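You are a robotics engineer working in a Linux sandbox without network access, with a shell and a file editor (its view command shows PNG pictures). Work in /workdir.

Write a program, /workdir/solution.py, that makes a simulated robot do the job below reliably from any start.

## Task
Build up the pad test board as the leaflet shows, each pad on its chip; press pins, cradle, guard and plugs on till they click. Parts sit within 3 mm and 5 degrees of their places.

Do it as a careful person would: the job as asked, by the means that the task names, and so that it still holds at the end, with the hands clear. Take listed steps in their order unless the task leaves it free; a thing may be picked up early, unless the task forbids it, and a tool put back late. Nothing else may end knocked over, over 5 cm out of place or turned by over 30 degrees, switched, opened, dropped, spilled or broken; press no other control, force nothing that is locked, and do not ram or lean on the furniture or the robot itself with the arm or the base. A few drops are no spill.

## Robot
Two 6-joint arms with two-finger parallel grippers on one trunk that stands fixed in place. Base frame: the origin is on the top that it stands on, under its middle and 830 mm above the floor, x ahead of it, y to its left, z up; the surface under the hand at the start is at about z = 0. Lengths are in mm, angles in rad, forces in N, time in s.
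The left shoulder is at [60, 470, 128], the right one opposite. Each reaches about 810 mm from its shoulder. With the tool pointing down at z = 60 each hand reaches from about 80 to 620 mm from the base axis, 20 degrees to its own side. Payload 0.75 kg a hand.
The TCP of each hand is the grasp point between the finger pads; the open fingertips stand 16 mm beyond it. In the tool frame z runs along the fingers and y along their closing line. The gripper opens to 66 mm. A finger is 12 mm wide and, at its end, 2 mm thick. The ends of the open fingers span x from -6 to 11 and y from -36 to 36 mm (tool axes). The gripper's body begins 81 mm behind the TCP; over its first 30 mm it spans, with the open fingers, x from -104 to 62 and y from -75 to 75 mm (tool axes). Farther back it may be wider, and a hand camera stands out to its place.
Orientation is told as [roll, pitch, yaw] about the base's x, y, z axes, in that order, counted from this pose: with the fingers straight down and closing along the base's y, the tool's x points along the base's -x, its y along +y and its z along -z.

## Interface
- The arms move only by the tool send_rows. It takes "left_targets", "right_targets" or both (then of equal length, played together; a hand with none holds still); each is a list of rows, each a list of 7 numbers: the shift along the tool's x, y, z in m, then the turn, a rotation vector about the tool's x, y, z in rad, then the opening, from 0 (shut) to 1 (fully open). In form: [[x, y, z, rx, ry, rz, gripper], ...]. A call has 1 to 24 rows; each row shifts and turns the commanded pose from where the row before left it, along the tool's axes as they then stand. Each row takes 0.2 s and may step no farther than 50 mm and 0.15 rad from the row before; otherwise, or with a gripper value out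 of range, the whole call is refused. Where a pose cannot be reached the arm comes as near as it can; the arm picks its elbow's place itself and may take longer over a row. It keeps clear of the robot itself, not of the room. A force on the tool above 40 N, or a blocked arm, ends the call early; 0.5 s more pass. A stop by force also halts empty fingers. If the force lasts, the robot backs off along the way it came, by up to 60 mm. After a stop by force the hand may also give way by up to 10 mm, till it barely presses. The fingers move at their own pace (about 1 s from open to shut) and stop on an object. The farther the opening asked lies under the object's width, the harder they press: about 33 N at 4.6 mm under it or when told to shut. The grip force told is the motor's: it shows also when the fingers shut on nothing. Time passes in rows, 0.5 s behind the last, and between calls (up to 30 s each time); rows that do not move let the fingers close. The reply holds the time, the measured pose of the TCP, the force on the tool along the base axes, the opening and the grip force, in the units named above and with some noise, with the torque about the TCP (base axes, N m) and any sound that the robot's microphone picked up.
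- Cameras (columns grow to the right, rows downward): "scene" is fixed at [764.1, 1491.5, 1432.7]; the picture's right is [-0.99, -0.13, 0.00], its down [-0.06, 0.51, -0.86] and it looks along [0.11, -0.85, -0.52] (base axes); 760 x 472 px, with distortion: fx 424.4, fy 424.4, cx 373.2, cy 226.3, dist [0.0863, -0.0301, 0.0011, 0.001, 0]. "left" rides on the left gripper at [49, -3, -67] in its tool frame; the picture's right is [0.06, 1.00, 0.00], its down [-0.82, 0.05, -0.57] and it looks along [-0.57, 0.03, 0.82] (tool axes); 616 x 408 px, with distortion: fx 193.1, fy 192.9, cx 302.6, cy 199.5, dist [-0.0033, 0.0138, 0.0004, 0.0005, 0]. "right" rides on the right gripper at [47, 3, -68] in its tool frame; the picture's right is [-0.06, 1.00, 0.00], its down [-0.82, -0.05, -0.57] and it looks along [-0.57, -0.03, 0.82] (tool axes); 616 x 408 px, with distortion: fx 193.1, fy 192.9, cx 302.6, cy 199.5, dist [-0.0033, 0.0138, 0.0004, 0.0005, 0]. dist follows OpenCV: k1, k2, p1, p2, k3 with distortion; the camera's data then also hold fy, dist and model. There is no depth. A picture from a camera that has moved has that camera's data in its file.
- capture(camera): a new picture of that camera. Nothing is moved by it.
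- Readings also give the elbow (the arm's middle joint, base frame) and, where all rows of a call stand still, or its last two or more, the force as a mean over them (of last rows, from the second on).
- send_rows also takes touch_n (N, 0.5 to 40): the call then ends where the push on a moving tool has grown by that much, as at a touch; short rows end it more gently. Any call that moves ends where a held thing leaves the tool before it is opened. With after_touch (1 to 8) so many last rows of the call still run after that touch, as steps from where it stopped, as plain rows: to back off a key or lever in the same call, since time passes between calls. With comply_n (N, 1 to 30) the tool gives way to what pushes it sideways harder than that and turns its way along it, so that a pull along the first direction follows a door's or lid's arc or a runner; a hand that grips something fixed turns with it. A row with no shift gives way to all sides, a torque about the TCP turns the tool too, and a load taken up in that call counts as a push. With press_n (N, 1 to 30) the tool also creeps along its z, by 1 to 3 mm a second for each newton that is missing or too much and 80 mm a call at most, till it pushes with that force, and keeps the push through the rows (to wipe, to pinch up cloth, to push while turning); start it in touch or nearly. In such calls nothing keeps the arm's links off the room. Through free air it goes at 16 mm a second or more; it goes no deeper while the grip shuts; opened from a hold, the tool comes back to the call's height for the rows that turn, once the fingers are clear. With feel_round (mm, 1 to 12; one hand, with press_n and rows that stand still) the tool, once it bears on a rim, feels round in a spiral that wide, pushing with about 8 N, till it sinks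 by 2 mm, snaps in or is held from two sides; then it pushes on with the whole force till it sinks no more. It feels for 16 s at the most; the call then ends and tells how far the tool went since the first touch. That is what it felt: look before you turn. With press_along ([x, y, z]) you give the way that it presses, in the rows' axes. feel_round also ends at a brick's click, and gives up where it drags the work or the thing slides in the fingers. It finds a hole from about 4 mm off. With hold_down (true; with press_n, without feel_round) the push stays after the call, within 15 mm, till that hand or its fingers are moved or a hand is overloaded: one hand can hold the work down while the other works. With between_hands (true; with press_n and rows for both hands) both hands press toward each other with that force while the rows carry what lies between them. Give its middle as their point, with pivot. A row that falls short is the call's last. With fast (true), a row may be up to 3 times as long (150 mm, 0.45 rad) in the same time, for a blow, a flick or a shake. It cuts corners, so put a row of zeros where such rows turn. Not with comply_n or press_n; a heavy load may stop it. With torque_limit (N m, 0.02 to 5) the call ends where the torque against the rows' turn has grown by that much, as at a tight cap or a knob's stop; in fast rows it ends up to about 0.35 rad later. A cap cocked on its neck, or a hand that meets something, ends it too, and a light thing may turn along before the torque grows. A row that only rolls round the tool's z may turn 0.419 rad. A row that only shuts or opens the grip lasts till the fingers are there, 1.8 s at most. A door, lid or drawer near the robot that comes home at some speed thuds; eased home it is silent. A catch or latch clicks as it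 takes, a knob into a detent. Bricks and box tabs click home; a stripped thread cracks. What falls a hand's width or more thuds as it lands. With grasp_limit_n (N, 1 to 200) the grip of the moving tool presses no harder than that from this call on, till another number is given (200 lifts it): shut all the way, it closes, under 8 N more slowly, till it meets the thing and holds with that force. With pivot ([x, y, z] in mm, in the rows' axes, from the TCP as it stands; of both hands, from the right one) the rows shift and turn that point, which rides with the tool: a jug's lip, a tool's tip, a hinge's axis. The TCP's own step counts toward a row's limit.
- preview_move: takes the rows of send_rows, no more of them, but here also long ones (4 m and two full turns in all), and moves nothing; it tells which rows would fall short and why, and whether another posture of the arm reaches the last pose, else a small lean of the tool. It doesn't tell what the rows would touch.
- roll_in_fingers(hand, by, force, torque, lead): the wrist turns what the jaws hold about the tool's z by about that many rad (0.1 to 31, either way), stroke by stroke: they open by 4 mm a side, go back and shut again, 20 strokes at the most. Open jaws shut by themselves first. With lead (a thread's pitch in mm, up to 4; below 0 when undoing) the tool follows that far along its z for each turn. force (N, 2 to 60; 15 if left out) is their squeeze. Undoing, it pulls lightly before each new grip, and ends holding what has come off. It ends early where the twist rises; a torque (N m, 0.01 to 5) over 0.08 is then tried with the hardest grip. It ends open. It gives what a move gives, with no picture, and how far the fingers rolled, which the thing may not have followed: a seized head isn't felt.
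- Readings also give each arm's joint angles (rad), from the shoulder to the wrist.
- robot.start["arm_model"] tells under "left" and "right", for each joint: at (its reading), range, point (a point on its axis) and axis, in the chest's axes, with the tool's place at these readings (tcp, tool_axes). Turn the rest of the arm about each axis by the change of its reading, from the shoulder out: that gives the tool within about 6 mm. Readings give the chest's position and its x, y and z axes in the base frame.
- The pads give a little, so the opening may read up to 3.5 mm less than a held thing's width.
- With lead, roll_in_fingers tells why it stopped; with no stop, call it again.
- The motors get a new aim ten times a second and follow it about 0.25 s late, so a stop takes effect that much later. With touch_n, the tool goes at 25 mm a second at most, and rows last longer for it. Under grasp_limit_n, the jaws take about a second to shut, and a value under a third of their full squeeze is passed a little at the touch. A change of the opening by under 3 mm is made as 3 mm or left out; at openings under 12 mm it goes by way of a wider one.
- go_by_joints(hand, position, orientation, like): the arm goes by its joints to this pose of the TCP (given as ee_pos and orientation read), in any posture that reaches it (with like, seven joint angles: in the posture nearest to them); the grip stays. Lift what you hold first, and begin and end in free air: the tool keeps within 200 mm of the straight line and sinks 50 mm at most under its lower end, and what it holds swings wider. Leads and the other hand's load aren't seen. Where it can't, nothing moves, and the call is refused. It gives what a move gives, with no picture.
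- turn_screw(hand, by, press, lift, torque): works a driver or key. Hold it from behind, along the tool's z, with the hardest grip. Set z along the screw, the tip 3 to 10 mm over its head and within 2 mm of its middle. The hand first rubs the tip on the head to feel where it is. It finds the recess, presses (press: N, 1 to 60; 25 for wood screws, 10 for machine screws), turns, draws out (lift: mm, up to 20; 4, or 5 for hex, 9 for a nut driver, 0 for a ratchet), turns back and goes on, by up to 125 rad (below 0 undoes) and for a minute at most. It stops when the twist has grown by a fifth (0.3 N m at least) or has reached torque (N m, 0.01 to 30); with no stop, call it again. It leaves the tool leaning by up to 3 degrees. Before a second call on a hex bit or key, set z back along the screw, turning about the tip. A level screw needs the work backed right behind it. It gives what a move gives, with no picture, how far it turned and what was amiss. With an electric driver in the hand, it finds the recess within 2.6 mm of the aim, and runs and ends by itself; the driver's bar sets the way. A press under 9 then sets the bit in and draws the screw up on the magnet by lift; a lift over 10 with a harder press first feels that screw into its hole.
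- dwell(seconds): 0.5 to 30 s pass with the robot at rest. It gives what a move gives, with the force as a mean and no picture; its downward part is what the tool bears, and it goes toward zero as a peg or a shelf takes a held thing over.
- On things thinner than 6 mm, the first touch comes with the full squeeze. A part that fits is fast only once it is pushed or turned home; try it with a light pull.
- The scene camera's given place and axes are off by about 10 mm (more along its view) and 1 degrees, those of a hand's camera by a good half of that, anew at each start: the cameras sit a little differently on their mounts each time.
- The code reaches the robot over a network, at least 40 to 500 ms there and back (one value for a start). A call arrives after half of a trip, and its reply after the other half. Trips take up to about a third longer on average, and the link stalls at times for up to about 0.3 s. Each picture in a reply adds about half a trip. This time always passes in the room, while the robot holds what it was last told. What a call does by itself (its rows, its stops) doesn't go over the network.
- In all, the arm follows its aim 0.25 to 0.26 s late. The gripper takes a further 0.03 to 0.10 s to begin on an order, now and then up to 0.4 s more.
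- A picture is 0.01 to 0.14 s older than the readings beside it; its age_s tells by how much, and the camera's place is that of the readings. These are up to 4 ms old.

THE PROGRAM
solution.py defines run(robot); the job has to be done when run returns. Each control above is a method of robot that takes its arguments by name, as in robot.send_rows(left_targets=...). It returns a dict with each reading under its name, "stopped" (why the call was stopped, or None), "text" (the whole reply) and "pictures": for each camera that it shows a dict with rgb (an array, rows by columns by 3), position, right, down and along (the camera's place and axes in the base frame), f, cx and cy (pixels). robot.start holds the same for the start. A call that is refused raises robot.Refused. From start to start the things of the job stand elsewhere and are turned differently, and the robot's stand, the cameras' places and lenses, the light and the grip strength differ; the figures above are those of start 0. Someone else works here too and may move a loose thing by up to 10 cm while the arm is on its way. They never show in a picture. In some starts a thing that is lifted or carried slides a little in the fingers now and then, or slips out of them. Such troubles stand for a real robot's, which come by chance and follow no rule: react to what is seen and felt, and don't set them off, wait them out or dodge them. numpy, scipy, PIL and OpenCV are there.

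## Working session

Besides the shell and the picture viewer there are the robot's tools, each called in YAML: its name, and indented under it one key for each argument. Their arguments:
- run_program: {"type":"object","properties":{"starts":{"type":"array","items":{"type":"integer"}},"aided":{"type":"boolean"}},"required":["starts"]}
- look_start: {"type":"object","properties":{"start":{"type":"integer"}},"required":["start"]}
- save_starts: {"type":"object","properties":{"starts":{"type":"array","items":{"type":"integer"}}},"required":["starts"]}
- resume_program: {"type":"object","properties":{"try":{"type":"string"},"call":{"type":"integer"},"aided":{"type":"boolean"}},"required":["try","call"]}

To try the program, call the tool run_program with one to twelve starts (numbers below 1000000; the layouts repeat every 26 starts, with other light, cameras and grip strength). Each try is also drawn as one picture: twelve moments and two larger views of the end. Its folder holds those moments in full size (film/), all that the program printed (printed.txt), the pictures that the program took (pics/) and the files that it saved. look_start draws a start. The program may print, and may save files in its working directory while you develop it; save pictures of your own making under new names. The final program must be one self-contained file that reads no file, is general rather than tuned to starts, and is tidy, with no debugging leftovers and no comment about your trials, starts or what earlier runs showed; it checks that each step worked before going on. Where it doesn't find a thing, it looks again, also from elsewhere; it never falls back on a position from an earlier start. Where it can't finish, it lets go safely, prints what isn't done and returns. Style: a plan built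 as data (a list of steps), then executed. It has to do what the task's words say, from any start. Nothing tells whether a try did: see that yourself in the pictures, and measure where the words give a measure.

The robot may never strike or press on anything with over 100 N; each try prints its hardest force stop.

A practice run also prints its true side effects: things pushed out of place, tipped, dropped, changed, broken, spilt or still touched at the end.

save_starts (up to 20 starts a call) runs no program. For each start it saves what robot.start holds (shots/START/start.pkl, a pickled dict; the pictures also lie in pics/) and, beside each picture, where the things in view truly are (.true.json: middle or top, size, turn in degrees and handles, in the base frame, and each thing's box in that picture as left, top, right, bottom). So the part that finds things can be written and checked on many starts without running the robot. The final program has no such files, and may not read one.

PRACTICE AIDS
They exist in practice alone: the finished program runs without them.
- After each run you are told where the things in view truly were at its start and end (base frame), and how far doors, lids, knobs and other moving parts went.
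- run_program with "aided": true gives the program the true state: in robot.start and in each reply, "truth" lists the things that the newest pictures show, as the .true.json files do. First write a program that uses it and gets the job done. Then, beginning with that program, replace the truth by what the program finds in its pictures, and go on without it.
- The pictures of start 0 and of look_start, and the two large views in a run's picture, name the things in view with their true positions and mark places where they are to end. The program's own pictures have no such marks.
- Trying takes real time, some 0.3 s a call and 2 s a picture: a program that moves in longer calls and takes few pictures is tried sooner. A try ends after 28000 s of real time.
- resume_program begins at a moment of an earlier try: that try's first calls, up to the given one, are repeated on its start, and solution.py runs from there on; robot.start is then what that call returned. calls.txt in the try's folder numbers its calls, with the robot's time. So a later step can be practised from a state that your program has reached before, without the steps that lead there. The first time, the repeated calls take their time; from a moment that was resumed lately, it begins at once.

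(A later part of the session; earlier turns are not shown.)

```bash
cd /workdir && wc -l src/*.py && cat src/m_survey.py
```

```text
    97 src/a_geom.py
    73 src/b_kin.py
   115 src/c_shape.py
   165 src/d_shot.py
   101 src/e_parts.py
   129 src/e_qkinds.py
   167 src/f_arm.py
    98 src/g_calib.py
   197 src/h_bench.py
   141 src/i_plan.py
    80 src/i_rods.py
   227 src/j_scene.py
   222 src/k_grasp.py
    66 src/l_moves.py
   159 src/m_survey.py
   125 src/n_stock.py
   400 src/o_mount.py
    76 src/z_plan.py
  2638 total


# ---------------------------------------------------------------- getting the bearings

def overlook(scene):
    """Pictures of the whole bench from both hands, whose cameras are placed on the way."""
    for arm in scene.arms:
        arm.follow(np.linspace(arm.q, at_height(arm.link, arm.q, max(320, arm.tool[2, 3])), 6)[1:], 0)
    for arm in scene.arms:
        sweep(arm, lookout(arm, *LOOKOUTS[0]))
    shots = []
    for arm in scene.arms:
        placed = False
        for place in LOOKOUTS:
            sweep(arm, lookout(arm, *place))
            shots.append(arm.look())
            if not placed:
                arm.grip(20)
                placed = find_lens(arm, [shots[-1], arm.look()])
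                arm.grip(OPEN)
        sweep(arm, lookout(arm, *LOOKOUTS[0]))
        if not placed:
            raise Setback(f"the {arm.name} camera doesn't show the fingers")
    for shot in shots:
        shot.refresh()
    return shots


def get_bearings(scene):
    """Find the board, the trays and the leaflet, and learn how each arm differs from its readings."""
    scene.overview += overlook(scene)
    scene.find_board(scene.overview)
    if not scene.board:
        raise Setback("the board isn't to be seen")
    scene.calibrate(scene.overview, (8,))
    scene.find_furniture(scene.overview)
    for arm in scene.arms:
        for distance in np.linspace(340, 230, 8):
            scene.overview += look_at(scene, arm, scene.board.centre, distance, [scene.board], anyhow=True)
        park(scene, arm)
    scene.find_board(scene.overview)
    scene.calibrate(scene.overview, (8, 3))
    scene.find_furniture(scene.overview)
    for kind in (SINK_TRAY, FAN_TRAY, LEAFLET):
        if not scene.of(kind):
            raise Setback(f"the {kind.name} isn't to be seen")


# ---------------------------------------------------------------- the leaflet

LEAFLET_HOLD = shift(0, 57, 264) @ turn("x", -30.3 * DEG) @ shift(z=-12) @ pose(DOWNWARD)
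LEAFLET_LIFT = 55


def find_leaflet(scene, arm):
    """Look at the leaflet from above and note where it stands; False if it isn't near where it was."""
    leaflet, = scene.of(LEAFLET)
    shots = []
    for x in (-170, 170, 0):
        shots += look_at(scene, arm, apply(leaflet.pose, (x, 20, 200)), 260, [leaflet])
    scene.screen(shots, leaflet)
    fit = best_fit(shots, LEAFLET, [leaflet.pose], spread((25, 25, 0.01), (0.01, 0.01, 6)), scene.rng, 8, 40, 0.5)
    note("leaflet", fit.score, fit.count, to_twist(inverse(leaflet.pose) @ fit.pose) / spread(1, 1))  #D
    found = fit.score > 0.25 and paper_share(shots, fit.pose) > 0.6
    if found:
        leaflet.pose = flat(*fit.pose[:2, 3], 0, heading(fit.pose))
    return found


def leaflet_way(scene, arm, goal):
    """The least gap, and the leaflet's poses, on its best way round the arm's turret to goal."""
    leaflet, = scene.of(LEAFLET)
    axis = shift(*arm.link.stand[:2, 3])
    start, end = (inverse(axis) @ shift(z=LEAFLET_LIFT) @ where for where in (leaflet.pose, goal))
    swing = np.diff([np.arctan2(where[1, 3], where[0, 3]) for where in (start, end)])[0]
    ways = []
    for inward in (0, 15, 30, 45, -15):
        drawn = shift(*-inward * unit(start[:2, 3])) @ start
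        round_ = [turn("z", angle) @ drawn for angle in np.linspace(0, swing, int(abs(swing) / 0.05) + 2)]
        way = axis @ np.vstack([between(start, drawn, 12), round_, between(round_[-1], end, 12)])
        skin = LEAFLET.skin @ np.swapaxes(way[:, :3, :3], 1, 2) + way[:, None, :3, 3]
        gap = min(gaps(thing.kind.solids, thing.pose, skin, np.zeros(skin.shape[1]))[2:-2].min(initial=60)
                  for thing in scene.of(POST, SIGN))
        ways.append((min(gap, norm(skin[..., :2] - axis[:2, 3], axis=2).min() - 70, 25), way))
    return max(ways, key=lambda pair: pair[0])


def carry_leaflet(scene, arm, goal):
    """Take the leaflet by its top edge and stand it at goal."""
    leaflet, = scene.of(LEAFLET)
    make_way(scene, arm)
    for _ in range(5):
        if not find_leaflet(scene, arm):
            scene.things.remove(leaflet)
            shots = [shot for place in OUTER_LOOKOUTS + LOOKOUTS[:6] for shot in [look_from(arm, place)]]
            scene.pick_out(shots, PlanView(shots, (-500, -1000), (700, 1000), 5, scene), LEAFLET, 14)
            leaflet, = scene.of(LEAFLET) or [leaflet]
            scene.things = [thing for thing in scene.things if thing is not leaflet] + [leaflet]
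            continue
        miss = to_twist(inverse(goal) @ leaflet.pose)
        if norm(miss[:3]) < 22 and norm(miss[3:]) < 8 * DEG:
            return park(scene, arm)
        gap, way = leaflet_way(scene, arm, goal)
        hold = min((LEAFLET_HOLD, LEAFLET_HOLD @ turn("z", np.pi)),
                   key=lambda each: abs(arm.link.solve(leaflet.pose @ each)[0][5]))
        note("way", gap, arm.link.solve(leaflet.pose @ hold)[0])  #D
        arm.grip(OPEN)
        go(scene, arm, arm.link.solve(leaflet.pose @ hold @ shift(z=-75))[0])
        if not arm.line(leaflet.pose @ hold, 6):
            arm.line(leaflet.pose @ hold @ shift(z=-75), 15)
            continue
        arm.settle(leaflet.pose @ hold, FINGERTIP, across=2, tries=3)
        arm.grip(0)
        note("gripped", arm.opening, arm.force)  #D
        if arm.opening > 1 and arm.line(way[0] @ hold, 8) and arm.follow(arm.link.solve(way @ hold)[0]):
            arm.settle(way[-1] @ hold, FINGERTIP, across=3, tries=3)
        reached = arm.tool @ inverse(hold)
        leaflet.pose = flat(*reached[:2, 3], 0, heading(reached))
        if arm.opening > 1:
            arm.line(shift(z=6) @ leaflet.pose @ hold, 6)
            arm.lower(leaflet.pose @ hold, FINGERTIP, 8, -3)
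            arm.relax()
        note("set", arm.opening, arm.force, arm.tool[:3, 3] - (goal @ hold)[:3, 3])  #D
        arm.grip(OPEN)
        arm.line(arm.tool @ shift(z=-75), 15)
    raise Setback("the leaflet doesn't stand where it should")


def look_from(arm, place):
    arm.follow(np.linspace(arm.q, at_height(arm.link, arm.q, max(310, arm.tool[2, 3])), 6)[1:], 0)
    sweep(arm, lookout(arm, *place))
    return arm.look()


def set_leaflet_aside(scene):
    """If the leaflet stands between an arm and the parts, stand it on the bare top beside that arm."""
    leaflet, = scene.of(LEAFLET)
    home = leaflet.pose if scene.leaflet_home is None else scene.leaflet_home
    arm = scene.nearest_arm(home[:3, 3])
    axis = shift(*arm.link.stand[:2, 3])
    if norm(home[:2, 3] - axis[:2, 3]) > 400:
        return
    make_way(scene, arm)
    shots = [look_from(arm, place) for place in OUTER_LOOKOUTS]
    plan = PlanView(shots, axis[:2, 3] - 750, axis[:2, 3] + 750, 5, scene)
    scene.things += [Thing(SIGN, where) for score, where in plan.suggest(SIGN, scene.of(SIGN), 1, 0) if score > 0.25]
    for swing in (125, 135, 115, 145, 105):
        goal = axis @ turn("z", -arm.link.side * swing * DEG) @ inverse(axis) @ home
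        note("aside", swing, plan.clutter(LEAFLET, goal), leaflet_way(scene, arm, goal)[0])  #D
        if plan.clutter(LEAFLET, goal) < 0.015 and leaflet_way(scene, arm, goal)[0] > 0:
            scene.leaflet_home = home
            return carry_leaflet(scene, arm, goal)
    park(scene, arm)


def put_leaflet_back(scene):
    if scene.leaflet_home is not None:
        carry_leaflet(scene, scene.nearest_arm(scene.leaflet_home[:3, 3]), scene.leaflet_home)
        scene.leaflet_home = None
```

```bash
cd /workdir && cat src/f_arm.py src/b_kin.py
```

```text
# ---------------------------------------------------------------- arm control

OPEN = 66.0
STIFFNESS = np.array([160, 220, 250, 55, 115, 15]) * 1000
# How far a small step of each joint may miss (rad) when it goes on the way it went, and when it turns back.
SCATTER_ON = np.array([0.3, 0.7, 0.5, 1.2, 0.9, 1.5]) / 1000
SCATTER_BACK = np.array([0.6, 4.0, 1.5, 2.0, 1.5, 2.5]) / 1000


class Setback(Exception):
    """Something went wrong; its text tells what."""


def play(q):
    """How far each joint's aim has to lead it before its friction lets it move."""
    lean = max(np.sin(q[1]), -0.4)
    return np.array([2.5, 16.5 + 12 * lean, 5 - 2 * lean, 2, 2.8, 3]) / 1000


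def sag(q):
    """Where each joint's aim lies from the joint when it just bears the arm's weight."""
    return np.array([0, -15 - 23 * max(np.sin(q[1]), -0.4), -9, 0, 0, 0]) / 1000


class Arm:
    """One arm: what it reads, what its motors aim at, and how both differ from the truth."""

    def __init__(self, robot, name):
        self.robot, self.name = robot, name
        self.told = Linkage(robot.start["arm_model"][name], robot.start["chest position"])
        self.link, self.width, self.load, self.clicks = copy.copy(self.told), OPEN, None, 0
        self.mount = inverse(self.read(robot.start)) @ camera_pose(robot.start["pictures"][name])
        self.lens, self.aim, self.strain = self.mount, self.q + sag(self.q), np.zeros(6)
        self.failures = []

    def read(self, reply):
        orientation = Rotation.from_euler("xyz", reply[self.name + "_orientation"]).as_matrix()
        tool = pose(orientation @ DOWNWARD, reply[self.name + "_ee_pos"])
        self.q = self.told.solve(tool)[0]
        self.opening = reply[self.name + "_opening"]
        self.force = np.array(reply[self.name + "_ft_force"])
        self.reply = reply
        self.clicks += "snap" in reply["text"] or "click" in reply["text"]
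        heard(self, reply)  #D
        return tool

    @property
    def tool(self):
        return self.link.forward(self.q)

    @property
    def lead(self):
        """How far each joint's aim lies ahead of it, against friction or against what the tool touches."""
        return self.aim - self.q - sag(self.q)

    @property
    def has_load(self):
        return self.opening > max(self.load.girth - 4, 1)

    def send(self, aims, rest=1, **options):
        """Take the motors' aim through these joint angles, then rest; False if it was cut short."""
        steps = []
        for aim in aims:
            for count in itertools.count(1):
                poses = self.told.forward(np.linspace(self.aim, aim, count + 1))
                moves = np.array([to_twist(inverse(a) @ b) for a, b in zip(poses, poses[1:])])
                if norm(moves[:, :3], axis=1).max() < 48 and norm(moves[:, 3:], axis=1).max() < 0.145:
                    break
            steps.extend(moves)
            self.aim = aim
        rows = [[*(step[:3] / 1000).tolist(), *step[3:].tolist(), float(self.width / OPEN)]
                for step in steps + [np.zeros(6)] * rest]
        for first in range(0, len(rows), 24):
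            self.read(self.robot.send_rows(**{self.name + "_targets": rows[first:first + 24]}, **options))
            if self.reply["stopped"] or "out of reach" in self.reply["text"]:
                self.aim = self.q + (0 if self.reply["stopped"] else sag(self.q))
                return False
        return True

    def follow(self, path, rest=1, **options):
        """Go through joint angles, leading each joint by its play."""
        path, lead, aims = np.vstack([self.q, path]), self.lead, []
        for before, after in zip(path, path[1:]):
            lead = np.where(np.abs(after - before) > 3e-4, np.sign(after - before) * play(after), 0.6 * lead)
            aims.append(after + sag(after) + lead)
        if not self.send(aims, rest, **options):
            return False
        if np.abs(path[-1] - path[0]).max() > 0.1:
            self.aim = self.q + sag(self.q) + 0.7 * lead
        return True

    def line(self, target, pace=25.0):
        """Move the tool straight to a pose, by pace mm a row."""
        return self.follow(self.link.solve(between(self.tool, target, pace))[0])

    def error(self, target, point):
        """How far a point of the tool lies from its place at the target pose."""
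        return apply(self.tool, point) - apply(target, point)

    def creep(self, target, point, span, leeway=0, push=None):
        """One small step that is likeliest to bring a point of the tool, and what lies span mm beside it, to its
        place at the target pose, give or take leeway mm. Joints that would only add scatter stay.

        With push, the point also leans down with that force; without, it is taken to move freely."""
        levers, axes = self.link.levers(self.q, apply(self.tool, point))
        tolerance = spread(np.array((0.15, 0.15, 0.3)) + leeway, (0.6, 0.6, 0.15 / span / DEG))
        matrix = np.hstack([levers, axes]).T / tolerance[:, None]
        error = np.r_[-self.error(target, point), to_twist(target @ inverse(self.tool))[3:]] / tolerance
        used = np.array(list(itertools.product((0, 1), repeat=6)))
        steps = np.linalg.pinv(matrix * used[:, None]) @ error
        scatter = used * np.where(steps * self.lead > 0, SCATTER_ON, SCATTER_BACK) * norm(matrix, axis=0)
        step = steps[(np.square(steps @ matrix.T - error) + np.square(scatter)).sum(1).argmin()]
        if np.abs(step).max() > 0.4 or (np.abs(self.q + step - self.told.limits.mean(1)) > np.ptp(self.told.limits, axis=1) / 2).any():
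            raise Setback(f"the {self.name} arm can't reach there")
        moving, limit = np.abs(step) > 3e-4, play(self.q)
        lead = np.where(moving, np.sign(step) * limit, 0.6 * np.clip(self.lead - self.strain, -limit, limit))
        self.strain = -(push or 0) * levers[:, 2] / STIFFNESS
        if not self.send([self.q + 0.9 * step + sag(self.q) + lead + self.strain]):
            return False
        if push is None:
            self.aim = self.aim + 0.5 * moving * (lead - self.lead)
        return True

    def settle(self, target, point, span=8, across=0.3, tries=9):
        """Glide down to a pose in ever shorter steps, till a point of the tool is within across mm of its place."""
        for _ in range(tries):
            error, rotation = self.error(target, point), to_twist(target @ inverse(self.tool))[3:]
            trace(self, "settle", error, rotation / DEG, 1000 * self.lead, self.force)  #D
            if abs(error[2]) < max(across, 0.8) and np.hypot(norm(error[:2]), span * rotation[2]) < across:
                return True
            height = max(error[2] / 2 - 1, 0)
            if self.force[2] > 15 or not self.creep(shift(z=height) @ target, point, span, 0.2 * height):
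                break
        return False

    def lower(self, target, point, force, until, span=8, stride=2.0):
        """Go straight down till a point of the tool is until mm above its place at the target pose, till something
        clicks, or till it leans with that force on what holds it up; gives the height that is left."""
        clicks, push, height = self.clicks, max(self.force[2] - 12, 0), self.error(target, point)[2]
        for _ in range(40):
            if height < until + 0.3 or self.clicks > clicks or self.force[2] > force or push > force + 6:
                break
            before, down = height, min(stride, height - until + 0.5)
            moved = self.creep(shift(z=height - down) @ target, point, span, push=push)
            height = self.error(target, point)[2]
            trace(self, "lower", self.error(target, point), to_twist(target @ inverse(self.tool))[3:] / DEG, push, self.force)  #D
            push = max(push + 3.5 * np.clip(1 - 1.5 * (before - height) / down, -1, 1), 0)
            if not moved:
                break
        return height

    def relax(self):
        """Stop leaning on what lies under the tool."""
        if self.force[2] > 8:
            upward = np.sign(self.link.levers(self.q, self.tool[:3, 3])[0][:, 2]) * (0, 1, 1, 0, 1, 0)
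            self.send(np.linspace(self.aim, self.q + sag(self.q) + 0.3 * upward * play(self.q), 3)[1:])
        self.strain = np.zeros(6)

    def grip(self, width, **options):
        self.width = np.clip(width, 0, OPEN)
        return self.send([], **options)

    def look(self):
        self.read(self.robot.dwell(seconds=0.5))
        return Shot(self.robot.capture(camera=self.name)["pictures"][self.name], self)


# ---------------------------------------------------------------- arm kinematics

JOINTS = [0, 1, 3, 4, 5, 6]


def spin(axis, angles):
    """Rotation matrices about the y or z axis for an array of angles."""
    cos, sin = np.cos(angles), np.sin(angles)
    result = np.zeros(np.shape(angles) + (3, 3))
    i, j, k = (0, 1, 2) if axis == "z" else (2, 0, 1)
    result[..., i, i], result[..., j, j], result[..., k, k] = cos, cos, 1
    result[..., j, i], result[..., i, j] = sin, -sin
    return result


class Linkage:
    """The geometry of one arm: turret, shoulder, elbow and a wrist whose three axes meet.

    Joint angles are those that the motors read; stand, offsets and tip tell how the real arm differs."""

    def __init__(self, model, chest):
        points, angles = np.array(model["point"]), np.array(model["at"])
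        self.side = np.sign(model["axis"][0][2])
        self.stand = shift(*points[1][:2], points[1, 2] + chest[2])
        self.limits = np.array(model["range"])[JOINTS]
        self.upper, self.fore = norm(points[3] - points[1]), norm(points[5] - points[3])
        self.hand = norm(np.array(model["tcp"]) - points[5]) * UP
        self.offsets, self.tip = np.zeros(6), np.zeros(3)
        outward = (np.cos(angles[0]), self.side * np.sin(angles[0]), 0)
        self.crook = np.arctan2((points[3] - points[1]) @ outward, points[3, 2] - points[1, 2]) - angles[1]

    def chain(self, q):
        """Elbow, wrist, tool pose and the six joint axes for joint angles q (..., 6)."""
        q = q + self.offsets
        turret = self.stand[:3, :3] @ spin("z", self.side * q[..., 0])
        elbow = self.stand[:3, 3] + self.upper * (turret @ spin("y", q[..., 1] + self.crook))[..., 2]
        fore = turret @ spin("y", q[..., 1] + q[..., 2]) @ spin("z", self.side * q[..., 3])
        wrist = elbow + self.fore * fore[..., 2]
        tool = np.zeros(q.shape[:-1] + (4, 4))
        tool[..., :3, :3] = fore @ spin("y", q[..., 4]) @ spin("z", self.side * q[..., 5])
        tool[..., :3, 3], tool[..., 3, 3] = wrist + tool[..., :3, :3] @ (self.hand + self.tip), 1
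        axes = [self.side * turret[..., 2], turret[..., 1], turret[..., 1],
                self.side * fore[..., 2], fore[..., 1], self.side * tool[..., :3, 2]]
        return elbow, wrist, tool, np.stack(axes, -2)

    def forward(self, q):
        return self.chain(q)[2]

    def levers(self, q, point):
        """How a point that rides with the hand moves with each joint, and the joints' axes."""
        elbow, wrist, _, axes = self.chain(q)
        shoulder = np.broadcast_to(self.stand[:3, 3], elbow.shape)
        pivots = np.stack([shoulder, shoulder, elbow, wrist, wrist, wrist], -2)
        return np.cross(axes, np.asarray(point)[..., None, :] - pivots), axes

    def solve(self, tool):
        """Joint angles (elbow up, wrist bent forward) for tool poses, and the wrist's distance."""
        tool = inverse(self.stand) @ tool
        reach = tool[..., :3, 3] - tool[..., :3, :3] @ (self.hand + self.tip)
        distance, outward = norm(reach, axis=-1), norm(reach[..., :2], axis=-1)
        azimuth = np.arctan2(reach[..., 1], reach[..., 0])
        cosine = (distance ** 2 - self.upper ** 2 - self.fore ** 2) / (2 * self.upper * self.fore)
        bend = np.arccos(np.clip(cosine, -1, 1))
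        lean = np.arctan2(outward, reach[..., 2])
        lean = lean - np.arctan2(self.fore * np.sin(bend), self.upper + self.fore * np.cos(bend))
        rest = np.swapaxes(spin("z", azimuth) @ spin("y", lean + bend), -1, -2) @ tool[..., :3, :3]
        q = np.stack([self.side * azimuth, lean - self.crook, bend + self.crook,
                      self.side * np.arctan2(rest[..., 1, 2], rest[..., 0, 2]),
                      np.arccos(np.clip(rest[..., 2, 2], -1, 1)),
                      self.side * np.arctan2(rest[..., 2, 1], -rest[..., 2, 0])], -1)
        return q - self.offsets, distance
```

```bash
cd /workdir && cat src/h_bench.py src/l_moves.py src/z_plan.py
```

```text
# ---------------------------------------------------------------- keeping clear

REACH = 598.0
LOWEST = np.array([-2.0, -1.6, 0.3, -2.4, 0.25, -2.94])
HIGHEST = np.array([2.0, 1.17, 2.75, 2.4, 2.13, 2.94])


def hand_points():
    """Points on the skin of the shut gripper, in the tool's frame, how each moves with the opening, and the
    room that each needs."""
    parts = [lattice((-30, 32, 4), (-75, 75, 9), (-110, -81, 2)),
             lattice((32, 62, 3), (-13, 13, 3), (-95, -66, 3)),
             lattice((-108, -40, 4), (-25, 25, 3), (-150, -100, 3))]
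    levels, sides = (-80, -52, -27, -10, 16.4), [0] * sum(map(len, parts))
    for z in (16.4, 13, 9, 4, -3, -10, -18, -27, -39, -52, -66):
        back, front, thickness = (np.interp(z, levels, values) for values in (
            (-28, -28, -17, -11, -1.4), (32, 32, 21, 13.6, 8.4), (24, 24, 24, 13.7, 2)))
        layer = lattice((back, front, 3 if z > 0 else 5), (0, thickness, 2), (z, z, 1))
        parts += [layer, layer * (1, -1, 1)]
        sides += [0.5] * len(layer) + [-0.5] * len(layer)
    points = np.vstack(parts)
    return points, np.outer(sides, (0, 1, 0)), 0.05 * norm((points - FINGERTIP) * (1, 0, 1), axis=1)


HAND = hand_points()


def arm_balls(link, q):
    """Centres and radii of balls that enclose the arm, up to the gripper's motor."""
    elbow, wrist, tool, axes = link.chain(q)
    shoulder, tcp, across = link.stand[:3, 3], tool[..., :3, 3], axes[..., 1, :]
    centres = [shoulder + (elbow - shoulder) * share + side * across
               for share in np.linspace(0.4, 1, 9) for side in (-20, 20)]
    centres += [elbow + (wrist - elbow) * share for share in np.linspace(0.08, 1, 12)]
    centres += [wrist + (tcp - wrist) * share for share in (0.18, 0.36)]
    return np.stack(centres, -2), np.r_[[28] * 18, 42, 38, [32] * 8, 42, 45, 48, 45]


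def within_reach(q, distance):
    return (distance < REACH) & (q > LOWEST).all(-1) & (q < HIGHEST).all(-1)


def at_height(link, q, height):
    """The same postures with the tool at another height, drawn in where the reach ends."""
    tool = link.forward(q)
    tool[..., 2, 3] = height
    wrist = tool[..., :3, 3] - tool[..., :3, :3] @ (link.hand + link.tip) - link.stand[:3, 3]
    allowed = np.sqrt(np.maximum(REACH ** 2 - wrist[..., 2] ** 2, 1e4))
    tool[..., :2, 3] -= wrist[..., :2] * np.maximum(1 - allowed / norm(wrist[..., :2], axis=-1), 0)[..., None]
    return np.clip(q + wrap(link.solve(tool)[0] - q), np.minimum(q, LOWEST), np.maximum(q, HIGHEST))


def random_attitudes(rng, count, pitches, roll):
    """Tool poses at the origin that point down, turned anyhow and leaning within these bounds (degrees)."""
    angles = rng.uniform((-180, pitches[0], -roll), (180, pitches[1], roll), (count, 3))
    tools = np.tile(np.eye(4), (count, 1, 1))
    tools[:, :3, :3] = Rotation.from_euler("ZYX", angles, degrees=True).as_matrix() @ DOWNWARD
    return tools


class Thing:
    def __init__(self, kind, where):
        self.kind, self.pose, self.seat, self.girth, self.shows = kind, where, None, 0, True

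    @property
    def centre(self):
        return apply(self.pose, self.kind.middle)


def gaps(solids, where, points, margins):
    """For each set of points (n, k, 3): its least distance from the boxes, up to 60 mm."""
    low, high = solids[:, 0].min(0), solids[:, 1].max(0)
    squares = np.square(points - apply(where, (low + high) / 2)).sum(-1)
    rows, columns = np.nonzero(squares < np.square(norm(high - low) / 2 + margins + 60))
    local = apply(inverse(where), points[rows, columns])[:, None]
    outside = np.maximum(solids[:, 0] - local, local - solids[:, 1])
    distance = norm(np.maximum(outside, 0), axis=2) + np.minimum(outside.max(2), 0)
    least = np.full(len(points), 60.0)
    np.minimum.at(least, rows, distance.min(1) - margins[columns])
    return least


class Bench:
    """All that is known to stand on the bench, the places where grasps have failed, and ways to pass it."""

    def __init__(self, arms, things):
        self.arms, self.things, self.snags = arms, list(things), []

    def of(self, *kinds):
        return [thing for thing in self.things if thing.kind in kinds]

    def other(self, arm):
        return self.arms[arm is self.arms[0]]

    def nearest_arm(self, point):
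        return min(self.arms, key=lambda arm: norm(arm.link.stand[:3, 3] - point))

    def on_top(self, points):
        """Which points lie among the things that stand on the top, and so on the top itself."""
        corners = np.vstack([apply(thing.pose, thing.kind.size * lattice((-0.5, 0.5, 2), (-0.5, 0.5, 2), (0, 0, 1)))
                             for thing in self.of(FOOT, BOARD, SINK_TRAY, FAN_TRAY)])
        return Delaunay(corners[:, :2]).find_simplex(points[..., :2]) >= 0

    def level(self, points, margin=0):
        """The height of the ground (bare top, tray or board) under each point."""
        height = np.zeros(points.shape[:-1])
        for thing in self.of(SINK_TRAY, FAN_TRAY, BOARD):
            over = np.abs(apply(inverse(thing.pose), points)) < thing.kind.size / 2 + margin
            height[over[..., :2].all(-1)] = thing.kind.ground
        return height

    def wariness(self, point):
        """How much wider (mm) things are to be taken around a point, the more grasps have failed there."""
        return min(1.5 * sum(norm(point - snag) < 30 for snag in self.snags), 4)

    def room(self, arm, q, opening, but=(), wary=0):
        """For each posture (rows) the gap to the ground, the robot itself and each thing (columns), all things
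        taken as wary mm wider."""
        q = np.atleast_2d(q)
        skin, margins = HAND[0] + HAND[1] * np.broadcast_to(opening, len(q))[:, None, None], HAND[2]
        if arm.load:
            load = np.tile(apply(arm.load.pose, arm.load.kind.skin), (len(q), 1, 1))
            skin, margins = np.hstack([skin, load]), np.r_[margins, np.zeros(load.shape[1])]
        tool = arm.link.forward(q)
        balls, radii = arm_balls(arm.link, q)
        points = np.concatenate([skin @ np.swapaxes(tool[:, :3, :3], 1, 2) + tool[:, None, :3, 3], balls], 1)
        margins = np.r_[margins, radii]
        other = self.other(arm)
        balls, radii = arm_balls(other.link, other.q)
        balls = np.vstack([balls[::3], other.link.stand[:3, 3] - 50 * UP, apply(other.tool, (0, 0, -70))])
        radii = np.r_[radii[::3] + 35, 110, 110][:, None]
        obstacles = [(np.stack([balls - radii, balls + radii], 1), np.eye(4))]
        obstacles += [(thing.kind.solids, thing.pose) for thing in self.things if thing not in but]
        room = np.transpose([(points[..., 2] - self.level(points, 2 + wary) - margins).min(1)]
                            + [gaps(*obstacle, points, margins + wary) for obstacle in obstacles])
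        hand = points[:, :skin.shape[1]] - arm.link.stand[:3, 3] * (1, 1, 0)
        turret = np.maximum(norm(hand[..., :2], axis=2) - np.where(hand[..., 2] < 110, 122, 98), hand[..., 2] - 245)
        room[:, 1] = np.minimum(room[:, 1], turret.min(1))
        return room

    def route(self, arm, goal, but=()):
        """Joint angles to goal that keep a gap above all that lies on the way; None if there are none."""
        link, opening = arm.link, max(arm.opening, arm.width)
        tucked = [np.r_[end[0], -0.3, 1.9, 0, 1.5, end[5]] for end in (arm.q, goal)]
        tall = [False, True] + [thing.kind.size[2] > 100 for thing in self.things if thing not in but]
        best, spare = None, self.room(arm, [arm.q, goal], opening, but).min(0)
        for corners in ([arm.q, goal], [arm.q, *tucked, goal]):
            legs = []
            for start, end in zip(corners, corners[1:]):
                length = np.abs((end - start) * (550, 550, 450, 250, 250, 170)).max()
                legs.append(np.linspace(start, end, int(length / 20) + 2))
            flat_way = np.vstack(legs)
            ends = link.forward(flat_way[[0, -1]])[:, 2, 3]
            gap = np.where(tall, np.minimum(spare - 1, 6), np.clip(4 * len(flat_way), 8, 35 if arm.load else 45))
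            height, tight = np.full(len(flat_way), ends.min()), np.arange(len(flat_way))
            while len(tight) and height.max() < 430:
                postures = at_height(link, flat_way[tight], height[tight])
                lack = (gap - self.room(arm, postures, opening, but)).max(1)
                tight = tight[lack > 0]
                height[tight] += lack[lack > 0] + 4
            if len(tight):
                continue
            height[[0, -1]] = np.maximum(height[[0, -1]], ends)
            index = np.arange(len(height))
            height = (height - 20 * np.maximum(np.abs(index[:, None] - index) - 1, 0)).max(1)
            rise = np.linspace(ends[0], height[0], int((height[0] - ends[0]) / 20) + 2)[1:-1]
            fall = np.linspace(height[-1], ends[1], int((height[-1] - ends[1]) / 15) + 2)[1:-1]
            way = at_height(link, flat_way[np.r_[0 * rise, index, 0 * fall - 1].astype(int)], np.r_[rise, height, fall])
            if (self.room(arm, way, opening, but) > np.minimum(spare, gap / 2) - 2).all():
                if best is None or height.max() < best[0] - 80:
                    best = height.max(), np.vstack([way, goal])
                if height.max() < ends.max() + 120:
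                    break

    def views(self, arm, point, distance, rng, but=(), anyhow=False):
        """Free postures that show the point, over the open fingers or between them, from that distance or more.

        The best come first: those that look from near and, unless anyhow is set, steeply and with little way to go."""
        tools = random_attitudes(rng, 5000, (-50, 25) if anyhow else (-60, 60), 25)
        back, extra = rng.choice([0.12, 0.12, 0.5, 0.9], len(tools)), 140 * rng.random(len(tools)) ** 3
        sights = unit(tools[:, :3, 2] - back[:, None] * tools[:, :3, 0])
        slant, sights = np.arccos(-sights[:, 2]), sights * (distance + extra[:, None])
        tools[:, :3, 3] = point - sights - tools[:, :3, :3] @ arm.lens[:3, 3]
        q, reach = arm.link.solve(tools)
        costs = extra / distance + 0.25 * back + (np.hypot(slant, 0.3) + 0.1 * np.abs(q - arm.q).max(1)) * (not anyhow)
        good = np.flatnonzero(within_reach(q, reach + 10) & (slant < 1.15))
        good = good[np.argsort(costs[good])[:400]]
        if len(good):
            good = good[self.room(arm, q[good], OPEN).min(1) > 15]
        lines = point - sights[:, None] * np.linspace(0.2, 1, 25)[:, None]
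        for thing in self.things:
            if len(good) and thing not in but:
                good = good[gaps(thing.kind.solids, thing.pose, lines[good], np.zeros(25)) > 10]
        return q[good]


# ---------------------------------------------------------------- moving and looking

# Where a hand overlooks the bench: azimuth toward the middle, distance from the shoulder, height, lean and roll.
LOOKOUTS = [(-5, 300, 320, 5, 20), (40, 270, 330, 0, -30), (90, 250, 330, 0, -20), (72, 440, 310, 5, 30),
            (58, 500, 310, 20, -10), (40, 440, 310, 5, -40), (35, 570, 310, 35, 0), (18, 480, 310, 15, 40),
            (10, 570, 310, 35, -10), (-5, 450, 310, 10, -30)]
OUTER_LOOKOUTS = [(-5, 450, 310, 10, -30), (-40, 430, 320, 10, 0), (-65, 330, 340, 0, 30), (-95, 330, 340, 0, 0)]


def lookout(arm, azimuth, distance, height, lean, roll):
    side = arm.link.side
    above = shift(*arm.told.stand[:2, 3]) @ turn("z", side * azimuth * DEG) @ shift(distance, 0, height)
    return arm.link.solve(above @ turn("y", -lean * DEG) @ turn("z", side * roll * DEG) @ pose(DOWNWARD))[0]


def sweep(arm, q):
    """Swing to a posture at its height, above everything on the bench."""
    way = np.linspace(arm.q, q, int(np.abs(q - arm.q).max() / 0.1) + 3)[1:]
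    if not arm.follow(at_height(arm.link, way, arm.link.forward(q)[2, 3])):
        raise Setback(f"the {arm.name} arm met something")


def go(scene, arm, q, but=()):
    """Take an arm, with what it holds, to a posture along a free way."""
    way = scene.route(arm, q, but)
    if way is None:
        raise Setback(f"the {arm.name} arm has no free way")
    if not arm.follow(way):
        raise Setback(f"the {arm.name} arm was stopped: {arm.reply['stopped']}")


def park(scene, arm):
    home = lookout(arm, *LOOKOUTS[0])
    if np.abs(arm.q - home).max() > 0.15:
        go(scene, arm, home)


def make_way(scene, arm):
    park(scene, scene.other(arm))


def open_hand(arm):
    if arm.width != OPEN and not arm.load:
        arm.grip(OPEN)


def look_at(scene, arm, point, distance, but=(), anyhow=False):
    """A picture of a point, from that distance or as near to it as may be."""
    open_hand(arm)
    for q in scene.views(arm, point, distance, scene.rng, but, anyhow)[:8]:
        if scene.route(arm, q) is not None:
            go(scene, arm, q)
            return [arm.look()]
    return []


def look_aside(scene, arm, by=45):
    """A picture from beside the place where the arm is."""
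    for step in ((0, by, 0), (0, -by, 0), (by, 0, -10), (-by, 0, -10), (0, by, -30), (0, -by, -30)):
        q, reach = arm.link.solve(arm.tool @ shift(*step))
        if within_reach(q, reach) and np.abs(q - arm.q).max() < 0.6 and scene.room(arm, q, arm.opening).min() > 8:
            arm.follow([q])
            return [arm.look()]
    return []


# ---------------------------------------------------------------- the plan

# A part's seat is in the board's frame; entry is how far above it the part meets its guides, clicks whether it
# has to be pressed home, host the part that it has to be lined up with.
Part = namedtuple("Part", "kind seat entry clicks host", defaults=[0, False, None])
Step = namedtuple("Step", "what action details", defaults=[()])


def mounting(what, *part):
    return Step(what, mount, [Part(*part)])


PLAN = [
    Step("find the board, the trays and the leaflet", get_bearings),
    Step("make room for the arms", set_leaflet_aside),
    Step("find the parts", take_stock),
    mounting("lay the blue pad on its chip", BLUE_PAD, (-36, 12, 25.6)),
    mounting("lay the pink pad on its chip", PINK_PAD, (0, 12, 27.6)),
    mounting("lay the yellow pad on its chip", YELLOW_PAD, (36, 12, 23.6)),
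    mounting("set the heat sink on the pads", SINK, (0, 12, 31.6), 12.4),
    mounting("press the first pin in", PIN, (-66, -6, 22.6), 15, True),
    mounting("press the second pin in", PIN, (66, 30, 22.6), 15, True),
    mounting("press the third pin in", PIN, (66, -6, 22.6), 15, True),
    mounting("press the fourth pin in", PIN, (-66, 30, 22.6), 15, True),
    mounting("press the cradle on", CRADLE, (0, 12, 49.6), 12, True),
    mounting("lay the first fan in", FAN, (-22, 12, 64.6), 8, False, CRADLE),
    mounting("lay the second fan in", FAN, (22, 12, 64.6), 8, False, CRADLE),
    mounting("press the guard on", GUARD, (0, 12, 72.6), 12, True, CRADLE),
    mounting("press the red plug in", RED_PLUG, (-40, -39, 21.7), 10, True),
    mounting("press the white plug in", WHITE_PLUG, (0, -39, 21.7), 10, True),
    mounting("press the orange plug in", ORANGE_PLUG, (40, -39, 21.7), 10, True),
]
TIDYING = [
    Step("put the leaflet back", put_leaflet_back),
    Step("take the hands away", lambda scene: [park(scene, arm) for arm in scene.arms]),
]
ATTEMPTS = 10


def recover(scene):
    """After a setback: ease off, rise a little, look for what has been moved and lay down what a hand holds."""
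    for arm in scene.arms:
        arm.relax()
        if arm.tool[2, 3] < 130:
            arm.follow(at_height(arm.link, np.tile(arm.q, (4, 1)), arm.tool[2, 3] + np.linspace(8, 32, 4)))
    if scene.unsure:
        find_furniture_again(scene)
    for arm in scene.arms:
        if arm.load:
            check_load(scene, arm)
            put_by(scene, arm)


def carry_out(scene, step):
    """Try a step until it has worked; False if it never did."""
    for attempt in range(ATTEMPTS):
        try:
            if attempt:
                recover(scene)
            step.action(scene, *step.details)
            return True
        except Exception as trouble:
            print(f"{step.what}: {trouble}")
            isinstance(trouble, Setback) or print(traceback.format_exc())  #D
    return False


def run(robot):
    scene = Scene([Arm(robot, name) for name in ("left", "right")])
    undone = list(PLAN)
    while undone and carry_out(scene, undone[0]):
        undone.pop(0)
    undone += [step for step in [Step("lay down what is held", recover)] + TIDYING if not carry_out(scene, step)]
    print("not done: " + "; ".join(step.what for step in undone) if undone else "The board is built up.")
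```

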